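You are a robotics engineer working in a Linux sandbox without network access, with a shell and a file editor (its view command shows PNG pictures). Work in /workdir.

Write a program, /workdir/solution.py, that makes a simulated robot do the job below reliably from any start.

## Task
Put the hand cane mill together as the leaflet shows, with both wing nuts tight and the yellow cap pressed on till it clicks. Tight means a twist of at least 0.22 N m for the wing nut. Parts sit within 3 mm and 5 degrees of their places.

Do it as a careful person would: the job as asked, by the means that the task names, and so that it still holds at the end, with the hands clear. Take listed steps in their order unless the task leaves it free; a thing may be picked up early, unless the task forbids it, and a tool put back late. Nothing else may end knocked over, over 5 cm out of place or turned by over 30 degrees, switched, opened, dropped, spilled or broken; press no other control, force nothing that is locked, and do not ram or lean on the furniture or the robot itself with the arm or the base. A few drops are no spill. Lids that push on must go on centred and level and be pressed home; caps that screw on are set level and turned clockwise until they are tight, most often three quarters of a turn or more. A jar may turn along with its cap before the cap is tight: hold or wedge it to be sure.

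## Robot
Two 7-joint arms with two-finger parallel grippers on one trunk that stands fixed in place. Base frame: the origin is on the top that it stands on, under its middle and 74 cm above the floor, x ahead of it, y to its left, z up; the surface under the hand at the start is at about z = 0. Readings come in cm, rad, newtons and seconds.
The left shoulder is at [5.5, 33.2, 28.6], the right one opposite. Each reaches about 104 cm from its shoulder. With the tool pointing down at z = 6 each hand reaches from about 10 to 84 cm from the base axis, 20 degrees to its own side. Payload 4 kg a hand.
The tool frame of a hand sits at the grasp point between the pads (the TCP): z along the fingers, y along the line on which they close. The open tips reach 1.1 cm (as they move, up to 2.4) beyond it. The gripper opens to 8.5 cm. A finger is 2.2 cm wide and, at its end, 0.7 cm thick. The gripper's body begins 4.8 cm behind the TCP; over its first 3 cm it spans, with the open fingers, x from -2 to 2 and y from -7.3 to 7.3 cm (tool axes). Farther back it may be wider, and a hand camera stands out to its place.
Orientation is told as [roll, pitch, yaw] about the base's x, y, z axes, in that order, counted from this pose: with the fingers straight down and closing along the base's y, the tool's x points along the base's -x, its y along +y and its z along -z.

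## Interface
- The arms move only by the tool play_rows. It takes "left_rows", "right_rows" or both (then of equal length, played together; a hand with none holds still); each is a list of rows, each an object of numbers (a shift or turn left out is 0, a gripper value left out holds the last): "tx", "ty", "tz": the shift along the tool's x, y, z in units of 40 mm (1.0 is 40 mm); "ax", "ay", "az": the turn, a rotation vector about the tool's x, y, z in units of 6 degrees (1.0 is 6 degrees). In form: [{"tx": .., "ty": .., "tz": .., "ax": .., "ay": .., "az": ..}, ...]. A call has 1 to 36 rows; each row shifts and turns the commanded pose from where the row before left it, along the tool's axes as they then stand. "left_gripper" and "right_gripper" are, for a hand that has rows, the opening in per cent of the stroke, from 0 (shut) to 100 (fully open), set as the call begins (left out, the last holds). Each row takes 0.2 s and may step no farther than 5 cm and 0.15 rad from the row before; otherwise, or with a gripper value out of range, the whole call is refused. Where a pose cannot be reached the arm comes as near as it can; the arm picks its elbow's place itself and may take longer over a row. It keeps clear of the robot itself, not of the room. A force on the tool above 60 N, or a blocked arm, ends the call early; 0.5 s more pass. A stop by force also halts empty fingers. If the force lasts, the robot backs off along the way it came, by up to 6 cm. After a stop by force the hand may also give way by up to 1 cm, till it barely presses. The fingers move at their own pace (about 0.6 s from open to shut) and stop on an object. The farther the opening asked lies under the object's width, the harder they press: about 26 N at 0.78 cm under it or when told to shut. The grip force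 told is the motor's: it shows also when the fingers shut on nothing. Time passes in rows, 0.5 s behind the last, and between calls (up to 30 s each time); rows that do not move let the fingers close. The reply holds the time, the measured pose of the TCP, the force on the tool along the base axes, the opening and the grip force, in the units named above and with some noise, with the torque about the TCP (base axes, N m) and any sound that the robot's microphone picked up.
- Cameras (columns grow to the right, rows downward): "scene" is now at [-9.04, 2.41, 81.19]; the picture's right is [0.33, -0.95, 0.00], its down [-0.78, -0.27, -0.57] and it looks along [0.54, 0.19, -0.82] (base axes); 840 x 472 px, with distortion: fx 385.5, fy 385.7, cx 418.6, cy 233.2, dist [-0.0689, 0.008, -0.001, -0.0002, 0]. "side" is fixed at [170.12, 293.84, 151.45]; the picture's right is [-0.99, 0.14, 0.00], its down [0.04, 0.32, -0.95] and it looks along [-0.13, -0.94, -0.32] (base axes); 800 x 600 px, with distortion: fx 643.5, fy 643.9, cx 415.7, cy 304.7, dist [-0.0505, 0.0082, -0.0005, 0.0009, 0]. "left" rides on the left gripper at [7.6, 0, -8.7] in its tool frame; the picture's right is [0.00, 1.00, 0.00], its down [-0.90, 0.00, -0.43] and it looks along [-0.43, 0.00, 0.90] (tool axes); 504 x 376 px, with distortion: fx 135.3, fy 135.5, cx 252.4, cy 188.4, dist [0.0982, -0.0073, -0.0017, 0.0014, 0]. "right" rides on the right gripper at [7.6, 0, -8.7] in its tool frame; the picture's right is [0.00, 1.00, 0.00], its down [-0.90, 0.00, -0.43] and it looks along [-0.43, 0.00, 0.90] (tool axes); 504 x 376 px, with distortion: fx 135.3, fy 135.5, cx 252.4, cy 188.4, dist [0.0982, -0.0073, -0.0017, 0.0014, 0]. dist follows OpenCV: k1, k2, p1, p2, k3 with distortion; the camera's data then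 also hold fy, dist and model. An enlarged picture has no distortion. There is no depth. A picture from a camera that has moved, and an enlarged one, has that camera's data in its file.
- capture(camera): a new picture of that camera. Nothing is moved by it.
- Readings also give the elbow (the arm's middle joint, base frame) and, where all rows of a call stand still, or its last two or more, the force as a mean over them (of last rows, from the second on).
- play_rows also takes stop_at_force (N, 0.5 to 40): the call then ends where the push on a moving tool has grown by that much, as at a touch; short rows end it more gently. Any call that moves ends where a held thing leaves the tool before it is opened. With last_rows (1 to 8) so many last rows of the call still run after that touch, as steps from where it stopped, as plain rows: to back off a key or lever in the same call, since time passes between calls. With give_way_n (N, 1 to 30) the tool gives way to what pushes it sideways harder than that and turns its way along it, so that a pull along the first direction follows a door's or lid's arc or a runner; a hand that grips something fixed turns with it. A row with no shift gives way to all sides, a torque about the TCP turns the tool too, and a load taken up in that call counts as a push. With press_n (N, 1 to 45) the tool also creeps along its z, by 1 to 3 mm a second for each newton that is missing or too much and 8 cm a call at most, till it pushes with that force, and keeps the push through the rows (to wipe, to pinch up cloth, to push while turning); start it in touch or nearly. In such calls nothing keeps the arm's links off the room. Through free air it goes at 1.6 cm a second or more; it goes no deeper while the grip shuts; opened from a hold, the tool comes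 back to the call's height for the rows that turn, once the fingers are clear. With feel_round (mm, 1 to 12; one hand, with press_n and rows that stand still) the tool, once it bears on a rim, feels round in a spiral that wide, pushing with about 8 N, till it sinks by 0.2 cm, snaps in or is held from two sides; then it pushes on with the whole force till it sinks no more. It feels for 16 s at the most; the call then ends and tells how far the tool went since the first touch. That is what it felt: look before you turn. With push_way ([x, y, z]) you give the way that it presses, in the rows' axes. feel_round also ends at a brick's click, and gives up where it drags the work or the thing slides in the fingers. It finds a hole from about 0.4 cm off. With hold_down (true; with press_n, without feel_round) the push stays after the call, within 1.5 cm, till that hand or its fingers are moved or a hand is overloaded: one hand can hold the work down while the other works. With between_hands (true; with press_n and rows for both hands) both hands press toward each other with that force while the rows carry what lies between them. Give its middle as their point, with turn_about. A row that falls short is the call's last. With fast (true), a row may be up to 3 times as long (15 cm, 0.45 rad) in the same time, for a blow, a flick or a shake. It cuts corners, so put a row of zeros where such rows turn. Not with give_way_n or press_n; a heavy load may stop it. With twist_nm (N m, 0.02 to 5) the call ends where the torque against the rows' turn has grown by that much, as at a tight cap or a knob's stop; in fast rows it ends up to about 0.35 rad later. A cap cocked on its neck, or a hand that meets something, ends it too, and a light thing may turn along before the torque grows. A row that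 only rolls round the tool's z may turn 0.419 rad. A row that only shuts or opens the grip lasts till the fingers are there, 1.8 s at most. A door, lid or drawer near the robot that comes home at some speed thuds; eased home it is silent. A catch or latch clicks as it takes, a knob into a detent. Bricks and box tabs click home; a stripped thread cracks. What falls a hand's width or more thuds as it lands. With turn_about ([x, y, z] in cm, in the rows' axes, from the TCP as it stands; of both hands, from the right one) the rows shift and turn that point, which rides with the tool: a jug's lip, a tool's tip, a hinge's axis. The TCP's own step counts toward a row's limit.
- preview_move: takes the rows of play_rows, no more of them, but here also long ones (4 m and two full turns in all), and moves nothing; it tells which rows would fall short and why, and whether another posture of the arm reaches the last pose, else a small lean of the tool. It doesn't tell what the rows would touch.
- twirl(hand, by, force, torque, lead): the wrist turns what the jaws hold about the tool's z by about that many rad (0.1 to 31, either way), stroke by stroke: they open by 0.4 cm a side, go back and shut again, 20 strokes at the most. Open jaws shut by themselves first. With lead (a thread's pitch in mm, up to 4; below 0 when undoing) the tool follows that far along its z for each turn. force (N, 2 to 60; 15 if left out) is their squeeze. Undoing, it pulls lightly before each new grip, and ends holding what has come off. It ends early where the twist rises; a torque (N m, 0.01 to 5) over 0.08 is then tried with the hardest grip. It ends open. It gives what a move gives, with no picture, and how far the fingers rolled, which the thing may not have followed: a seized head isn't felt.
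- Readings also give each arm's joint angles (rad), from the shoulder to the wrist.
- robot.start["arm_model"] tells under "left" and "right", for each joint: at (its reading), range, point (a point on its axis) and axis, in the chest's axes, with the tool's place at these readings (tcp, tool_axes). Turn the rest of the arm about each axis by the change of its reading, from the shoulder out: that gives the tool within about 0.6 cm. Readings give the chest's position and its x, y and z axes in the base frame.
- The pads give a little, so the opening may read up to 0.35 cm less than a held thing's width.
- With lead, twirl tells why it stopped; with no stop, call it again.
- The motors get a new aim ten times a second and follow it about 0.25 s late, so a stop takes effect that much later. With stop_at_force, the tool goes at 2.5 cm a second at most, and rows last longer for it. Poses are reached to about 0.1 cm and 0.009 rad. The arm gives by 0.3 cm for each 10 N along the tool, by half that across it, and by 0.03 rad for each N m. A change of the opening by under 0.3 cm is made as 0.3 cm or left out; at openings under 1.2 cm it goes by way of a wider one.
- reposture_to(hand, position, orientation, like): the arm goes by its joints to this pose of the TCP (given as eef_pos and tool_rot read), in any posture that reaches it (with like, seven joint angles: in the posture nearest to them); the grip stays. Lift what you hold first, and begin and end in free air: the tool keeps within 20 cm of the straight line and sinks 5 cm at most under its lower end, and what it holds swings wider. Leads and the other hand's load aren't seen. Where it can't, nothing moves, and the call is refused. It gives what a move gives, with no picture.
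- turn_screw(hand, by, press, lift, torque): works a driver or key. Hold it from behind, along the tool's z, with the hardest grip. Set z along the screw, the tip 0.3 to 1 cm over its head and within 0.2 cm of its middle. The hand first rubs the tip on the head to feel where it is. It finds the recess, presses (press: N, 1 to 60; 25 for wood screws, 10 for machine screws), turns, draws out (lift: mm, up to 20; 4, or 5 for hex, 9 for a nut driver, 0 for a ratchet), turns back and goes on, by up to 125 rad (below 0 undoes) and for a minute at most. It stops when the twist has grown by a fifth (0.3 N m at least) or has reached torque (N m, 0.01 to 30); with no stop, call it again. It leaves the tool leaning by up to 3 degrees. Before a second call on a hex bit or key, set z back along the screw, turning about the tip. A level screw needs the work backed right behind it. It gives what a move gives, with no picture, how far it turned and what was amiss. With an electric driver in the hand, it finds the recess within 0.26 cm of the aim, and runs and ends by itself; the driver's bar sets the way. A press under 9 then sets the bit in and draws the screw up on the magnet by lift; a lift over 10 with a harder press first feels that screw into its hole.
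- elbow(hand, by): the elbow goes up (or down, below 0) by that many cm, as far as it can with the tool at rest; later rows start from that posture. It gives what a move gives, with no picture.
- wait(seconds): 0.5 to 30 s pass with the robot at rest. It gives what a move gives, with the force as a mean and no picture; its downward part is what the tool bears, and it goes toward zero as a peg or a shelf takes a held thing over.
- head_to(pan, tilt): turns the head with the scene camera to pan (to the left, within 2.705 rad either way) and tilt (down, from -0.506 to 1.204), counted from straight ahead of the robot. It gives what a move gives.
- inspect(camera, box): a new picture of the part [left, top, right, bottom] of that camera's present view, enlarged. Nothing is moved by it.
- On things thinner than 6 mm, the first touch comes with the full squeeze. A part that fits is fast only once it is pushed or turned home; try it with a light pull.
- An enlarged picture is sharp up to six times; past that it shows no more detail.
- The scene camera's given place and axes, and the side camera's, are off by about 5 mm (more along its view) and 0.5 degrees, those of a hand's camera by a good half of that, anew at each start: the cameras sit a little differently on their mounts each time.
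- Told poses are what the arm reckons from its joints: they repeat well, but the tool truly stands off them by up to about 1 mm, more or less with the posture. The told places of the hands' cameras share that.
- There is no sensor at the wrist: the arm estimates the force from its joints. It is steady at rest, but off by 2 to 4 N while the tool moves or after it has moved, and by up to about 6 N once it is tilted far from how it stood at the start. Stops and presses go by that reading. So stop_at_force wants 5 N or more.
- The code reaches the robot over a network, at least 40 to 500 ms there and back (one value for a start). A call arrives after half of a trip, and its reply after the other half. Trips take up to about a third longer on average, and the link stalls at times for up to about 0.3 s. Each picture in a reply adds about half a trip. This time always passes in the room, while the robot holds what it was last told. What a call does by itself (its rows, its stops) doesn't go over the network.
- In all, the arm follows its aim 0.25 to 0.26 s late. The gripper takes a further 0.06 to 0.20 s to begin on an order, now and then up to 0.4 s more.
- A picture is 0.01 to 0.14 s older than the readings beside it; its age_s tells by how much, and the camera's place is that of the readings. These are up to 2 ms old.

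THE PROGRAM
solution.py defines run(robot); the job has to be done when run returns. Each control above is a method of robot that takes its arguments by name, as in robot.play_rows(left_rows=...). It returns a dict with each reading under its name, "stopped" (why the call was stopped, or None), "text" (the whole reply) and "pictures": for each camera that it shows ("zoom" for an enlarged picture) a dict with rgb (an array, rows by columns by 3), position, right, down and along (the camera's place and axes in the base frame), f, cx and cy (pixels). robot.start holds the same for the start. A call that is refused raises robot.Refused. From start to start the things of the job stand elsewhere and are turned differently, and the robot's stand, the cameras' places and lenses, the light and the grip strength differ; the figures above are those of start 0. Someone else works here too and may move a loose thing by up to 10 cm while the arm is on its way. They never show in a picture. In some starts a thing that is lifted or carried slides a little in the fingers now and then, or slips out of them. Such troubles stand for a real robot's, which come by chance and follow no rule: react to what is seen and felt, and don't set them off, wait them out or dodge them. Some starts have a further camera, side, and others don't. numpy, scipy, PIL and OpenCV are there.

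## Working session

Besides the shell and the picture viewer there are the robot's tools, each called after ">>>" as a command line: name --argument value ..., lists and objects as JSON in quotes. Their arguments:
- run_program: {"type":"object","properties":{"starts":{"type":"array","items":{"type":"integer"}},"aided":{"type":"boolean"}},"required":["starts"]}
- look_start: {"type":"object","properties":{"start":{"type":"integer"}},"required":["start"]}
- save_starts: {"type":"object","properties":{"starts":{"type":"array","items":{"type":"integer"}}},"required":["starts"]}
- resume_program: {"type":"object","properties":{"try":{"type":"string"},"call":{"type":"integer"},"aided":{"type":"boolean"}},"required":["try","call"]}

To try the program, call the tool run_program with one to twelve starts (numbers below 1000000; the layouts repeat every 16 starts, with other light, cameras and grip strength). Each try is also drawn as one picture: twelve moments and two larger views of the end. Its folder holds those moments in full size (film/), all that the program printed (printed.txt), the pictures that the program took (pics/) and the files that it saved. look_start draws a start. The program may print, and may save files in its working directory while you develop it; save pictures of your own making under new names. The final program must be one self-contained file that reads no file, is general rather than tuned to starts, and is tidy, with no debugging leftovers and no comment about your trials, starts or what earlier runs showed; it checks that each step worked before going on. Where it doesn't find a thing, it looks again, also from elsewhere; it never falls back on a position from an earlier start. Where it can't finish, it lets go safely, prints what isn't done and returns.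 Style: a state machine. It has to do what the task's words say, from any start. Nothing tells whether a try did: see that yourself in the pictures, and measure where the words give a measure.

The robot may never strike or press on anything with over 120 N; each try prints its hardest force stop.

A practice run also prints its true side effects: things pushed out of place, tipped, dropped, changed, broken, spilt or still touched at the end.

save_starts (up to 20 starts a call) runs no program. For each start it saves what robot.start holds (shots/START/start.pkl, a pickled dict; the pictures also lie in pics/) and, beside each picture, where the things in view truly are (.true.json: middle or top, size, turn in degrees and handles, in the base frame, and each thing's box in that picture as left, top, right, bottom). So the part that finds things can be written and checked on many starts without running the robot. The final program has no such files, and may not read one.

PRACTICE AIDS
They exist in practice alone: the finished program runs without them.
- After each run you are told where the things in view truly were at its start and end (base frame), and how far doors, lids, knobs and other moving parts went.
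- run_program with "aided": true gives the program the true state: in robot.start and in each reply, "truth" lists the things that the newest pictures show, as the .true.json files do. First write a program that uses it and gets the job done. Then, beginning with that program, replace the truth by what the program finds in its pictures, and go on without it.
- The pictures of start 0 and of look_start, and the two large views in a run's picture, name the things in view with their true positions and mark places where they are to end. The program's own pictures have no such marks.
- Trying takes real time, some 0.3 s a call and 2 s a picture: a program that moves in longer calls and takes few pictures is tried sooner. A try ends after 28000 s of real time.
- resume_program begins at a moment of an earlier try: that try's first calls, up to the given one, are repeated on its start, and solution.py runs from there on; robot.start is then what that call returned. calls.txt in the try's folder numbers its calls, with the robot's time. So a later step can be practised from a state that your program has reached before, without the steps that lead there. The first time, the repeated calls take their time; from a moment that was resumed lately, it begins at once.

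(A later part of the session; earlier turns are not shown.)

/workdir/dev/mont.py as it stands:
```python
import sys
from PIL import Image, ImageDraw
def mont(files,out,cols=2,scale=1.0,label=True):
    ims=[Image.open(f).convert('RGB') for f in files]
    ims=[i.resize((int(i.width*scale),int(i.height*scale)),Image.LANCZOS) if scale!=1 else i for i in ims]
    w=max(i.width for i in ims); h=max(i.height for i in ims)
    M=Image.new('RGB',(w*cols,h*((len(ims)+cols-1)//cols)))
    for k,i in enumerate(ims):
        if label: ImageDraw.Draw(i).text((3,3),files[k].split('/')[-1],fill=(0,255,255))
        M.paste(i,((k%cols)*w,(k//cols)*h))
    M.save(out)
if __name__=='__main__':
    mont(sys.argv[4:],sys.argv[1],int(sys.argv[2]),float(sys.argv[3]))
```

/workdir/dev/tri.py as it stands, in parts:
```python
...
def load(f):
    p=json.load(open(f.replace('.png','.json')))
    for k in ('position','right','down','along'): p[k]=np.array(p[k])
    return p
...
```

```bash
cd /workdir && python3 - <<'E'
import json,glob
for s in range(16):
    seen={}
    for f in sorted(glob.glob(f'shots/{s}/pics/*.true.json')):
        t=json.load(open(f))
        for it in t['things']:
            seen[(it['name'],tuple(it['centre']))]=it
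    print(s,len(seen),' '.join(f"{it['name'].split()[0][:5]}({it['centre'][0]:.0f},{it['centre'][1]:.0f}{',T%d'%it['tilt'] if it['tilt'] and it['name']!='wing nut' else ''})" for it in sorted(seen.values(),key=lambda i:i['name'])))
E
python3 dev/mont.py /tmp/m.png 3 0.8 runs/005_start0/pics/0{02,05,07,10,12,15,17,20,22,25,29,33}_zoom.png; python3 dev/mont.py /tmp/m2.png 3 0.6 shots/{1,3,6,7,8,9,11,12,15}/pics/000_scene.png
```

```text
0 16 beari(51,32) cane(50,60) crank(53,69) flang(50,10) flang(52,2) flang(61,-17) flang(59,12) flang(56,-9,T64) flang(55,-13) gear(60,40) gear(30,37) gear(36,60) long-(20,20) short(29,17) short(44,-15,T90) wing(41,44)
1 16 beari(40,25) cane(55,38) crank(64,44) flang(23,-32) flang(33,-20) flang(29,-5) flang(13,-23) flang(16,5) flang(23,-28,T180) gear(55,4) gear(70,17) gear(57,50) long-(45,-6) short(17,19) short(26,-18,T90) wing(88,33)
2 16 beari(57,9) cane(22,25) crank(56,62) flang(43,5) flang(60,-24) flang(47,-13) flang(31,24) flang(50,7) flang(36,-26) gear(33,47) gear(42,50) gear(56,32) long-(52,-22) short(20,5) short(55,-13) wing(50,53)
3 16 beari(43,35) cane(31,58) crank(19,40) flang(48,12) flang(41,8) flang(46,-23) flang(16,2) flang(50,-16) flang(16,-26) gear(41,55) gear(33,65) gear(16,28) long-(16,18) short(36,-10) short(47,-7) wing(22,71)
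4 16 beari(58,30) cane(51,65) crank(26,70) flang(61,-4) flang(31,12) flang(46,-21) flang(47,-7) flang(54,-4) flang(59,-11) gear(25,39) gear(42,67) gear(29,54) long-(38,7) short(37,-23,T90) short(54,5) wing(41,56)
5 16 beari(56,25) cane(47,56) crank(37,65) flang(61,-5) flang(31,21) flang(63,29) flang(48,5) flang(50,22) flang(58,5) gear(44,45) gear(32,35) gear(54,74) long-(25,7) short(46,-30,T90) short(54,-10) wing(33,77)
6 16 beari(34,23) cane(17,76) crank(10,57) flang(27,2) flang(10,14) flang(32,-7) flang(32,-16) flang(40,-5) flang(25,-11) gear(28,45) gear(41,52) gear(16,49) long-(34,3) short(6,-20) short(22,-26) wing(31,79)
7 16 beari(46,35) cane(29,69) crank(45,73) flang(40,5) flang(39,-2) flang(51,-10) flang(18,12) flang(45,14) flang(8,9) gear(21,26) gear(40,56) gear(27,44) long-(41,-9) short(48,5) short(35,-20) wing(34,79)
8 16 beari(54,25) cane(35,54) crank(61,70) flang(44,8) flang(57,7) flang(44,-18) flang(20,21) flang(57,-26) flang(34,-30) gear(46,60) gear(16,34) gear(37,62) long-(28,26) short(30,13,T90) short(51,-8) wing(57,43)
9 16 beari(53,22) cane(42,56) crank(29,48) flang(62,34) flang(50,-14) flang(21,20) flang(62,18) flang(54,-8) flang(18,-22) gear(29,25) gear(59,44) gear(30,75) long-(24,9) short(50,4,T90) short(43,-4) wing(43,76)
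10 16 beari(22,24) cane(61,67) crank(32,47) flang(54,-13) flang(54,24) flang(48,-24) flang(34,-27) flang(58,-4) flang(61,-16) gear(48,63) gear(48,44) gear(58,41) long-(51,2) short(46,-9) short(51,12) wing(43,51)
11 16 beari(36,25) cane(10,66) crank(21,47) flang(41,-16) flang(31,33) flang(36,-8) flang(37,-21) flang(40,8,T180) flang(27,8) gear(37,49) gear(20,64) gear(24,80) long-(32,-8,T90) short(25,-18,T90) short(7,18) wing(28,46)
12 16 beari(57,28) cane(42,48) crank(56,68) flang(29,21,T64) flang(20,12) flang(55,-13) flang(59,7) flang(49,-4) flang(33,-28) gear(30,31) gear(33,48) gear(27,67) long-(48,4) short(27,13,T90) short(42,-9) wing(42,79)
13 16 beari(47,15) cane(35,61) crank(34,46) flang(55,12) flang(16,6) flang(27,14) flang(46,-13) flang(55,-2) flang(55,-16) gear(47,66) gear(19,17) gear(54,54) long-(51,-30) short(24,-33) short(39,-5,T90) wing(35,54)
14 16 beari(50,21) cane(42,40) crank(43,72) flang(44,-11) flang(21,-23) flang(8,18) flang(41,32) flang(34,-3) flang(19,16) gear(19,27) gear(39,53) gear(26,59) long-(36,-11) short(48,-3) short(36,-25) wing(45,54)
15 16 beari(49,27) cane(43,72) crank(22,68) flang(48,-14) flang(21,18) flang(52,-2) flang(40,-23) flang(37,7) flang(42,15) gear(44,56) gear(18,35) gear(18,53) long-(12,-23) short(40,-11) short(12,24) wing(34,67)
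```

View /tmp/m.png

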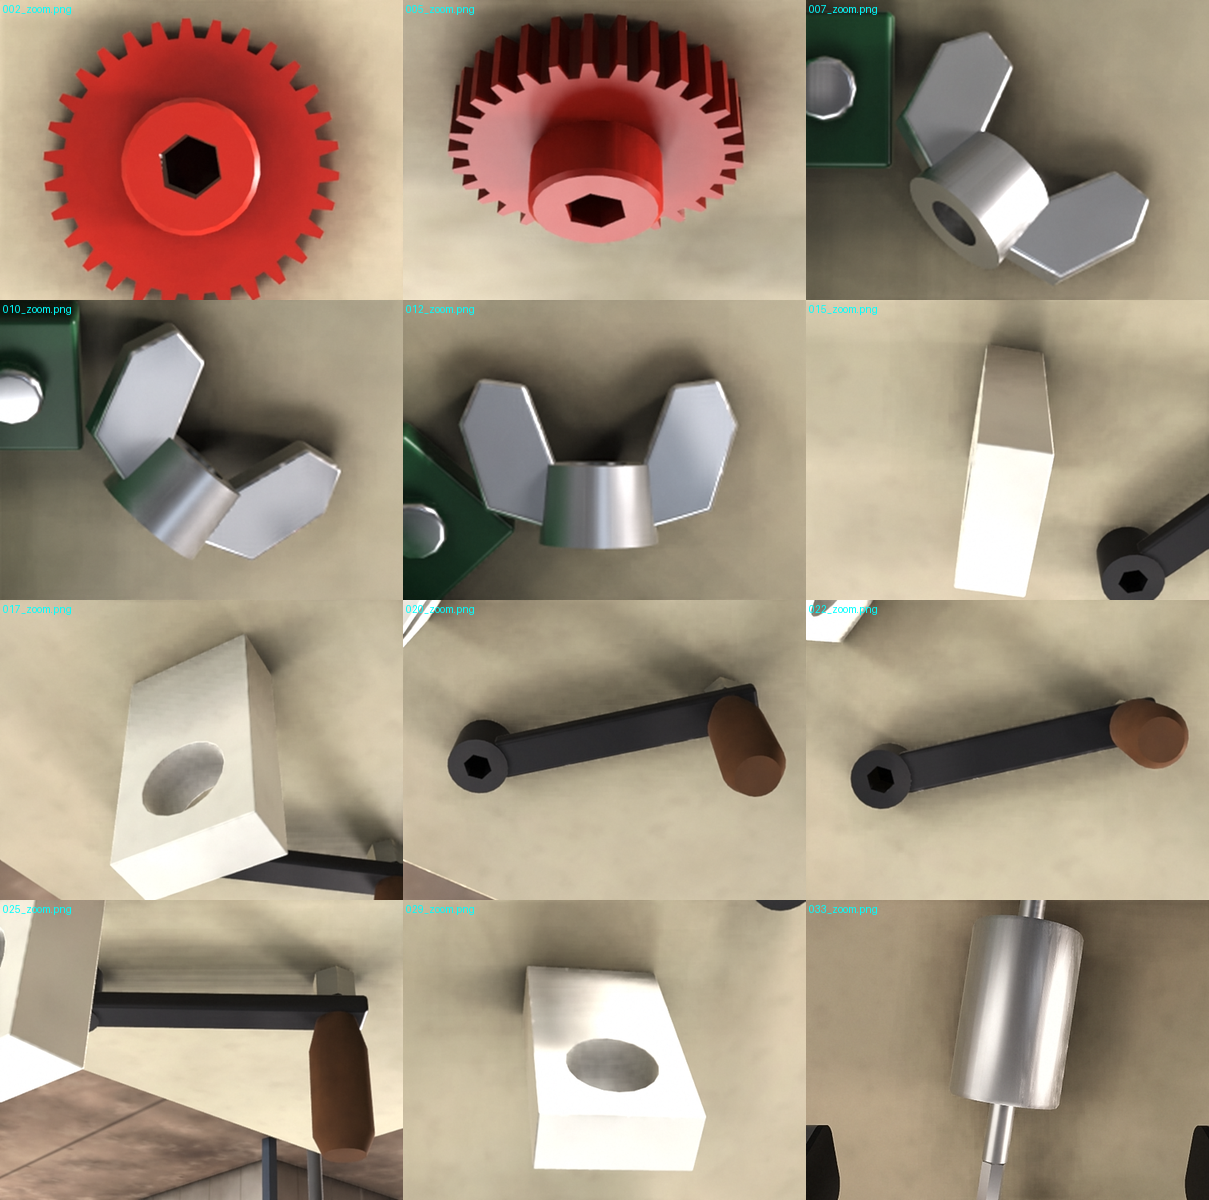

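View /tmp/m2.png

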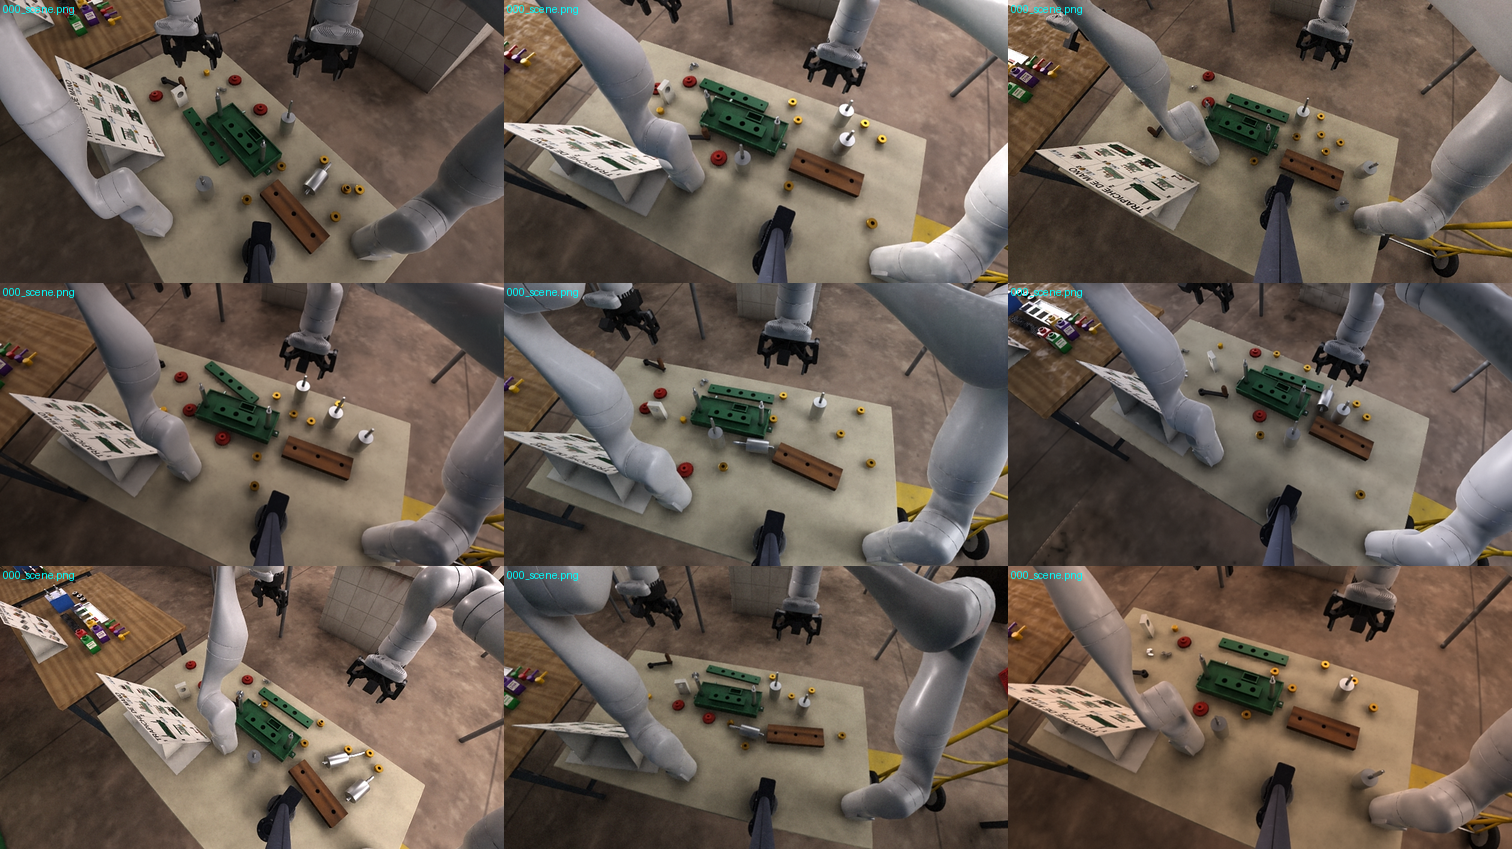

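```bash
cd /workdir && cat dev/m3.py; echo ------; cat dev/m4.py; echo -----; cat runs/003_start6/printed.txt | cut -c1-700 | head -60
```

```text
from meas import *
Z=pickle.load(open('/workdir/runs/005_start0/shots.pkl','rb'))
V=[View(z,camera_pose(z)) for z in Z]; base=[camera_pose(z) for z in Z]
def gear(p):
    s=Shape().lathe([(p['rr'],0),(p['rr'],p['h'])],30,False).lathe([(p['rh'],p['h']+.01),(p['rh'],2.4-p['c']),(p['rh']-p['c'],2.4)])
    s.outline(ring(p['hx'],2.4,6),UP)
    N=int(p.get('N',30)); pts=[]
    for k in range(N):
        a=p['ph']+k*2*PI/N
        for r,da in((p['rr'],-p['w0']),(p['ro'],-p['w1']),(p['ro'],p['w1']),(p['rr'],p['w0'])): pts.append((r*math.cos(a+da),r*math.sin(a+da),p['h']))
    return s.outline(pts,UP)
def nut(p):
    s=Shape().lathe([(p['r0'],0),(p['r1'],p['h'])])
    for k in(-1,1): s.hull([(k*x,y,z) for y in(-p['t'],p['t']) for x,z in((p['x0'],p['z0']),(p['x1'],p['z1']),(2.1,p['z2']),(p['x3'],2.5),(p['x4'],2.5),(p['x5'],p['z5']))])
    return s.outline(ring(p['rb'],0),-UP)
def bush(p):
    return Shape().lathe([(p['rn']-p['cn'],0),(p['rn'],p['cz']),(p['rn'],p['h']-.01)]).lathe([(1.6,p['h']),(1.6,2.5-p['c']),(1.6-p['c'],2.5)]).outline(ring(p['rb'],2.5),UP).outline(ring(p['rb'],0),-UP)
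def crank(p):
    s=Shape().lathe([(p['rh'],0),(p['rh'],p['h'])]).box((p['rh']-.3,p['xe']),(-p['w'],p['w']),(p['z0'],p['z1']))
    s.lathe([(p['g0'],p['z1']+.01),(p['g1'],p['gz1']),(p['g2'],p['gz2']),(p['g3'],7.8)],x=p['L']).outline(ring(p['hx'],p['h'],6,p['ph']),UP)
    return s
def roller(p,L):
    s=Shape().lathe([(p['rs'],0),(p['rs'],p['z0']-.01)]).lathe([(2.6,p['z0']),(2.6,p['z1'])],32).lathe([(p['rs'],p['z1']+.01),(p['rs'],p['z2'])])
    if L<16: return s.lathe([(p['hx'],p['z2']+.01),(p['hx'],L)],6)
    return s.lathe([(p['hx'],p['z2']+.01),(p['hx'],p['z3'])],6).lathe([(p['rt'],p['z3']+.01),(p['rt'],L)])
def go(fn,x0,pose,idx,reach=(20,14,8,5,3,3),cam=(0,0,0,0,0,0),camsig=.3):
    x0=dict(x0,cx=cam[0],cy=cam[1],cz=cam[2],rx=cam[3],ry=cam[4],rz=cam[5]) if 'cz' not in x0 else x0
    names=list(x0)
    def build(x):
        p=dict(zip(names,x)); C=shift(p['cx'],p['cy'],p.get('czz',p['cz']))@turn(p['rx'],p['ry'],p['rz']); s=fn(p)
        return [(V[i],base[i]@C,s,pose(p)) for i in idx]
    x=np.array([x0[n] for n in names],float)
    sig=[.001 if n in('rx','ry','rz') else camsig if n in('cx','cy','cz','czz') else .05 if n in('ph','w0','w1') else .3 for n in names]
    x,e=bundle(build,x,sig,reach)
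    print(fn.__name__,{n:round(float(a),3) for n,a in zip(names,x)})
    out=[]
    for v,cp,s,P in build(x): v.pose=cp; out.append(draw(v,[(s,P)],1))
    return out
ims=[]
ims+=go(gear,dict(X=35.5,Y=59.5,a=math.radians(158),rr=2.6,ro=2.9,h=1.2,rh=1.25,c=.1,hx=.6,ph=0.0,w0=.06,w1=.03),lambda p:shift(p['X'],p['Y'])@turn(z=p['a']),[0,1],(14,8,5,3,3))
ims+=go(nut,dict(X=41.2,Y=44,Z=.7,a=math.radians(-136),b=math.radians(113),r0=.9,r1=.8,h=1.2,t=.2,x0=.7,z0=.25,x1=1.65,z1=.5,z2=1.8,x3=1.85,x4=1.15,x5=.7,z5=1.2,rb=.4),lambda p:shift(p['X'],p['Y'],p['Z'])@turn(z=p['a'])@turn(x=p['b'])@shift(z=-1.25),[2,3,4],(30,20,14,8,5,3,3))
ims+=go(crank,dict(X=53.2,Y=69.4,a=math.radians(132),rh=1.2,h=2.0,xe=12,w=.8,z0=1.2,z1=1.9,L=11,g0=.8,g1=1.1,gz1=3.5,g2=1.2,gz2=7.0,g3=.8,hx=.6,ph=0),lambda p:shift(p['X'],p['Y'])@turn(z=p['a'])@shift(x=-5.5),[7,8,9])
def bush2(p): return bush(dict(p,cz=p['cq']))
ims+=go(bush2,dict(X=56,Y=-8.6,Z=1.3,a=math.radians(45),b=math.radians(64),rn=1.0,cn=.1,cq=.1,h=1.3,c=.1,rb=.62),lambda p:shift(p['X'],p['Y'],p['Z'])@turn(z=p['a'])@turn(y=p['b'])@shift(z=-1.25),[13,14],(40,30,20,14,8,5,3,3))
ims+=go(lambda p:roller(p,15.4),dict(X=43.8,Y=-14.6,a=math.radians(-8),c=0.0,rs=.6,z0=2.2,z1=10.2,z2=13,hx=.58),lambda p:shift(p['X'],p['Y'],2.6)@turn(z=p['a'])@turn(y=PI/2)@turn(z=p['c'])@shift(z=-7.7),[11,12])
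ims+=go(lambda p:roller(p,18.8),dict(X=20.5,Y=19.5,c=math.radians(99),rs=.6,z0=2.2,z1=10.2,z2=13,hx=.58,z3=17.6,rt=.4),lambda p:shift(p['X'],p['Y'],0)@turn(z=p['c']),[15],(10,8,5,3),camsig=.01)
tile(ims,4,'/tmp/a.png')
------
from meas import *
Z=pickle.load(open('/workdir/runs/008_start0/shots.pkl','rb'))
def onplane(z,uv,axis,val):
    v=View(z,inverse(toolpose(z))@camera_pose(z)); r=v.rays(uv); return v.eye+r*((val-v.eye[axis])/r[:,axis:axis+1])
def rel(z,uv,axis,val,ref,refval):
    P=onplane(z,np.array([ref]+uv,float),axis,val); return P[1:]-P[0]+refval
print('side', rel(Z[3],[(247,163),(256,208),(303,196),(295,151),(298,92),(310,55),(388,72),(357,185),(500,187),(536,194),(515,266),(473,253),(520,140),(545,70),(372,236),(449,250)],1,0,(361,442),np.array([0,0,2.35])))
print('front', rel(Z[0],[(290,394),(277,378),(286,322),(261,294),(290,206),(302,198),(337,230),(546,262),(530,362),(488,372),(472,424),(365,303),(425,314),(356,190),(499,215)],0,0.8,(370,415),np.array([0,0,1.1])))
print('30', rel(Z[2],[(280,383),(263,350),(286,205),(220,150),(795,50),(780,8),(625,245),(535,265),(484,405),(335,215),(455,80)],0,0.8,(365,408),np.array([0,0,2.3])))
F=[z for z in Z if z['tag']=='fing']; B=[z for z in Z if z['tag']=='base']
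def pads(p,w,t):
    s=Shape()
    for k in(-1,1):
        for y0,y1 in((0,p['e0']),(p['e0'],p['e1'])):
            prof=[(a*p['hx'],t-p['len']) for a in(-1,1)]+[(a*(p['hx']-p['rc']+p['rc']*math.cos(b)),t-p['rc']+p['rc']*math.sin(b)) for a in(-1,1) for b in np.linspace(0,PI/2,4)]
            s.hull([(x,k*(w/2+p['dw']+y),z) for x,z in prof for y in(y0+.002,y1)])
        s.box((-1.9,1.9),(k*(w/2+.1),k*(w/2+2.5)),(t-6,t-4.0),False)
        s.box((-.7,.7),(k*(w/2+.8),k*(w/2+1.3)),(t-4,t-.7),False)
    return s
def basem(p):
    s=Shape()
    for k in(-1,0,1): s.outline(ring(p['rh'],p['zb'],24,x=k*5.5),UP)
    s.outline([(a*8.5,b*2.2,p['zb']) for a,b in((1,1),(1,-1),(-1,-1),(-1,1))],UP)
    for k in(-1,1):
        s.lathe([(.9,5),(.9,p['pz'])],x=k*12.5); s.lathe([(.4,p['pz']+.02),(.4,p['sz']-.1),(.3,p['sz'])],x=k*12.5)
    return s.outline([(-2.75+a*p['ka'],p['ky']+b*(p['ka']-1.4),p['zb']) for a,b in((1,1),(1,-1),(-1,-1),(-1,1))],UP)
def plate(p):
    s=Shape().box((-14.5,14.5),(-2.2,2.2),(0,1.4))
    for k in(-1,0,1): s.outline(ring(p['qh'],1.4,24,x=k*5.5),UP)
    for k in(-1,1): s.outline(ring(p['qs'],1.4,24,x=k*12.5),UP)
    return s
VF=[View(z,camera_pose(z)) for z in F]; VB=[View(z,camera_pose(z)) for z in B]
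m=(VB[0].on_level(np.array([[257.,149],[243,73],[270,216]]),4.6)); print(m)
x0=dict(cx=0,cy=0,cz=0,rx=0,ry=0,rz=0,x=m[0,0],y=m[0,1],yaw=PI/2,rh=1.04,zb=4.6,pz=14.2,sz=17,ka=2.575,ky=-4.47,qx=51.4,qy=31.7,qa=math.radians(94),qh=1.04,qs=.45,e0=.1,e1=.7,len=3.75,rc=.5,hx=1.1,dw=0,t0=1.1,t1=1.9,t2=2.25,t3=2.4,t4=2.4)
names=list(x0)
def build(x,which=3):
    p=dict(zip(names,x)); C=shift(*x[:3])@turn(*x[3:6]); s=basem(p); q=plate(p); out=[]
    if which&1:
        out+=[(v,camera_pose(z)@C,s,shift(p['x'],p['y'])@turn(z=p['yaw'])) for v,z in zip(VB,B)]+[(v,camera_pose(z)@C,q,shift(p['qx'],p['qy'])@turn(z=p['qa'])) for v,z in zip(VB,B)]
    if which&2: out+=[(v,MOUNT@C,pads(p,z['grip'],p['t%d'%k]),np.eye(4)) for k,(v,z) in enumerate(zip(VF,F))]
    return out
x=np.array([x0[n] for n in names],float)
def sg(free): return [(.01 if n in('rx','ry','rz','yaw','qa') else .3) if n in free else 1e-5 for n in names]
x,e=bundle(lambda x:build(x,2),x,sg(names[:3]),(40,30,20,12,8)); print(x[:6])
x,e=bundle(lambda x:build(x,1),x,sg('x y yaw qx qy qa'.split()),(14,10,6))
x,e=bundle(lambda x:build(x,3),x,sg([n for n in names if n not in('e0',)]),(6,4,3,3,3))
print({n:round(float(a),3) for n,a in zip(names,x)},[z['grip'] for z in F])
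out=[]
for v,cp,s,P in build(x)[::-1]: v.pose=cp; out.append(draw(v,[(s,P)],1.2))
tile(out[:5]+out[-1:],3,'/tmp/a.png')
-----
left cmd [22. 55. 42.] err [-0.08 -0.04  0.05] [ 0.002  0.    -0.   ] F [-2.2, -0.6, 2.6] w 8.52 q [-0.817, -0.106, 0.112, 1.595, 0.014, 1.651, -2.213] t 1.6
left cmd [14. 50. 36.] err [-0.06  0.01  0.  ] [ 0.007  0.002 -0.001] F [-1.1, -1.3, 2.5] w 8.52 q [-0.569, 0.209, -0.099, 1.845, 0.407, 1.911, -2.714] t 3.8
left cmd [12. 50. 36.] err [-0.05  0.02  0.  ] [ 0.002  0.002 -0.004] F [-0.6, 0.2, 2.7] w 8.52 q [-0.457, 0.4, -0.01, 1.929, 0.473, 1.988, -2.793] t 5.5
```

```bash
cd /workdir && cat dev/m2.py; python3 - <<'E'
import pickle
d=pickle.load(open('shots/0/start.pkl','rb'))
print(d.keys()); print(d['arm_model']['left']); print({k:{a:b for a,b in v.items() if a!='rgb'} for k,v in d['pictures'].items()})
for r in ('005_start0','006_start2','007_start0','008_start0'):
    S=pickle.load(open(f'runs/{r}/shots.pkl','rb')); print(r,[s['tag'] for s in S])
E
```

```text
from meas import *
Z=[z for z in pickle.load(open('/workdir/runs/006_start2/shots.pkl','rb')) if z['tag'].startswith('base')]
V=[View(z,camera_pose(z)) for z in Z]
base=[camera_pose(z) for z in Z]
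x0=dict(x=39.85,y=24.97,yaw=1.575,cx=-.11,cy=.18,cz=-.2,rx=.001,ry=.003,rz=-.003,sp=5.45,rh=1.02,zb=4.5,bx=8.45,by=2.2,tx=14.7,ty0=-7.2,ty1=5.5,tz=3.5,px=12.4,pr=0.9,pz=14.4,sr=.4,sz=17.3,kx=-2.75,ky=-4.15,ka=3.0,kb=1.6,kz=4.5,kw=0.42,qx=57.1,qy=9.1,qa=math.radians(-94),qh=1.02,qs=0.47)
names=list(x0)
def model(p):
    s=Shape()
    for k in(-1,0,1): s.outline(ring(p['rh'],p['zb'],24,x=k*p['sp']),UP)
    s.box((-p['bx'],p['bx']),(-p['by'],p['by']),(2.5,p['zb']),False)
    s.outline([(a*p['bx'],b*p['by'],p['zb']) for a,b in((1,1),(1,-1),(-1,-1),(-1,1))],UP)
    s.outline([(-p['tx'],p['ty0'],p['tz']),(p['tx'],p['ty0'],p['tz']),(p['tx'],p['ty1'],p['tz']),(-p['tx'],p['ty1'],p['tz'])],UP)
    for k in(-1,1):
        s.lathe([(p['pr'],5),(p['pr'],p['pz'])],x=k*p['px']); s.lathe([(p['sr'],p['pz']+.02),(p['sr'],p['sz']-.1),(p['sr']-.1,p['sz'])],x=k*p['px'])
    for w in(0,p['kw']): s.outline([(p['kx']+a*(p['ka']-w),p['ky']+b*(p['kb']-w),p['kz']) for a,b in((1,1),(1,-1),(-1,-1),(-1,1))],UP)
    return s
def plate(p):
    s=Shape().box((-14.5,14.5),(-2.2,2.2),(0,1.4))
    for k in(-1,0,1): s.outline(ring(p['qh'],1.4,24,x=k*p['sp']),UP)
    for k in(-1,1): s.outline(ring(p['qs'],1.4,24,x=k*p['px']),UP)
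    return s
def build(x):
    p=dict(zip(names,x)); s=model(p); P=shift(p['x'],p['y'])@turn(z=p['yaw']); C=shift(*x[3:6])@turn(*x[6:9]); q=plate(p); Q=shift(p['qx'],p['qy'])@turn(z=p['qa'])
    return [(v,b@C,s,P) for v,b in zip(V,base)]+[(v,b@C,q,Q) for v,b in list(zip(V,base))[::2]]
x=np.array([x0[n] for n in names])
x,e=bundle(build,x,[1,1,.1,.3,.3,.3,.01,.01,.01]+[.3]*25,(8,6,5,3,3,3))
print({n:round(float(a),3) for n,a in zip(names,x)})
it=build(x)
for v,cp,s,P in it: v.pose=cp
tile([draw(it[k][0],[it[k][2:],it[-1][2:]],1.8) for k in(4,7,0,15)],2,'/tmp/a.png')
dict_keys(['stopped', 'text', 'clock', 'left_eef_pos', 'left_tool_rot', 'left_contact_force', 'left_torque', 'left_grip_width', 'left_finger_force', 'left_joint angles', 'left_elbow', 'right_eef_pos', 'right_tool_rot', 'right_contact_force', 'right_torque', 'right_grip_width', 'right_finger_force', 'right_joint angles', 'right_elbow', 'chest position', 'chest axes', 'head pan, tilt', 'pictures', 'arm_model'])
{'at': [-1.11369, -0.09355, -0.58015, 1.56259, -0.05114, 1.65736, -2.61084], 'range': [[-3.05433, 3.05433], [-2.19911, 2.19911], [-3.05433, 3.05433], [0.03491, 2.53073], [-3.05433, 3.05433], [-2.04204, 2.04204], [-3.05433, 3.05433]], 'point': [[6.0, 33.0, -12.83], [5.52, 33.24, 0.0], [4.08, 31.75, 20.95], [3.54, 29.44, 41.86], [21.77, 39.41, 43.63], [30.87, 44.74, 44.54], [30.88, 44.73, 27.8]], 'axis': [[0.0, 0.0, -1.0], [-0.8973, 0.4414, 0.0], [-0.0412, -0.0838, 0.9956], [-0.5096, 0.8589, 0.0512], [0.8591, 0.5046, 0.0863], [-0.5065, 0.8623, 0.0003], [-0.0002, 0.0002, -1.0]], 'slides': [False, False, False, False, False, False, False], 'tcp': [30.88, 44.73, 13.59], 'tool_axes': [[-1.0, -0.0004, 0.0002], [-0.0004, 1.0, 0.0002], [-0.0002, 0.0002, -1.0]]}
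{'scene': {'position': array([-9.04,  2.41, 81.19]), 'right': array([ 0.3268, -0.9451,  0.    ]), 'down': array([-0.7789, -0.2694, -0.5663]), 'along': array([ 0.5352,  0.1851, -0.8242]), 'f': 385.5, 'cx': 418.6, 'cy': 233.2, 'fy': 385.7, 'dist': array([-0.0689,  0.008 , -0.001 , -0.0002,  0.    ]), 'model': 'radial', 'age_s': 0.04}, 'right': {'position': array([29.91,  1.41, 42.44]), 'right': array([-9.e-04,  1.e+00,  7.e-04]), 'down': array([9.016e-01, 6.000e-04, 4.325e-01]), 'along': array([ 4.325e-01,  9.000e-04, -9.016e-01]), 'f': 135.3, 'cx': 252.4, 'cy': 188.4, 'fy': 135.5, 'dist': array([ 0.0982, -0.0073, -0.0017,  0.0014,  0.    ]), 'model': 'radial', 'age_s': 0.033}, 'left': {'position': array([23.3 , 44.73, 50.76]), 'right': array([-6.e-04,  1.e+00,  6.e-04]), 'down': array([9.022e-01, 2.000e-04, 4.314e-01]), 'along': array([ 4.314e-01,  7.000e-04, -9.022e-01]), 'f': 135.3, 'cx': 252.4, 'cy': 188.4, 'fy': 135.5, 'dist': array([ 0.0982, -0.0073, -0.0017,  0.0014,  0.    ]), 'model': 'radial', 'age_s': 0.019}, 'side': {'position': array([170.12, 293.84, 151.45]), 'right': array([-0.9905,  0.1378,  0.    ]), 'down': array([ 0.0441,  0.3166, -0.9475]), 'along': array([-0.1306, -0.9385, -0.3196]), 'f': 643.5, 'cx': 415.7, 'cy': 304.7, 'fy': 643.9, 'dist': array([-0.0505,  0.0082, -0.0005,  0.0009,  0.    ]), 'model': 'radial', 'age_s': 0.08}}
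005_start0 ['gear', 'gear', 'nut', 'nut', 'nut', 'guide', 'guide', 'crank', 'crank', 'crank', 'guide', 'roller', 'roller', 'bush', 'bush', 'long']
006_start2 ['base', 'basez', 'base', 'basez', 'base', 'basez', 'base', 'basez', 'base', 'basez', 'base', 'basez', 'base', 'basez', 'base', 'basez', 'base', 'basez', 'base', 'basez', 'fing', 'fing', 'fing', 'fing', 'fing', 'fing', 'fing', 'fing', 'fing', 'fing']
007_start0 ['hand', 'hand', 'hand', 'hand', 'hand', 'hand', 'rack', 'rack', 'cap', 'cap']
008_start0 ['hand', 'hand', 'hand', 'hand', 'hand', 'fing', 'fing', 'fing', 'fing', 'fing', 'base', 'base', 'base', 'base', 'base']
```

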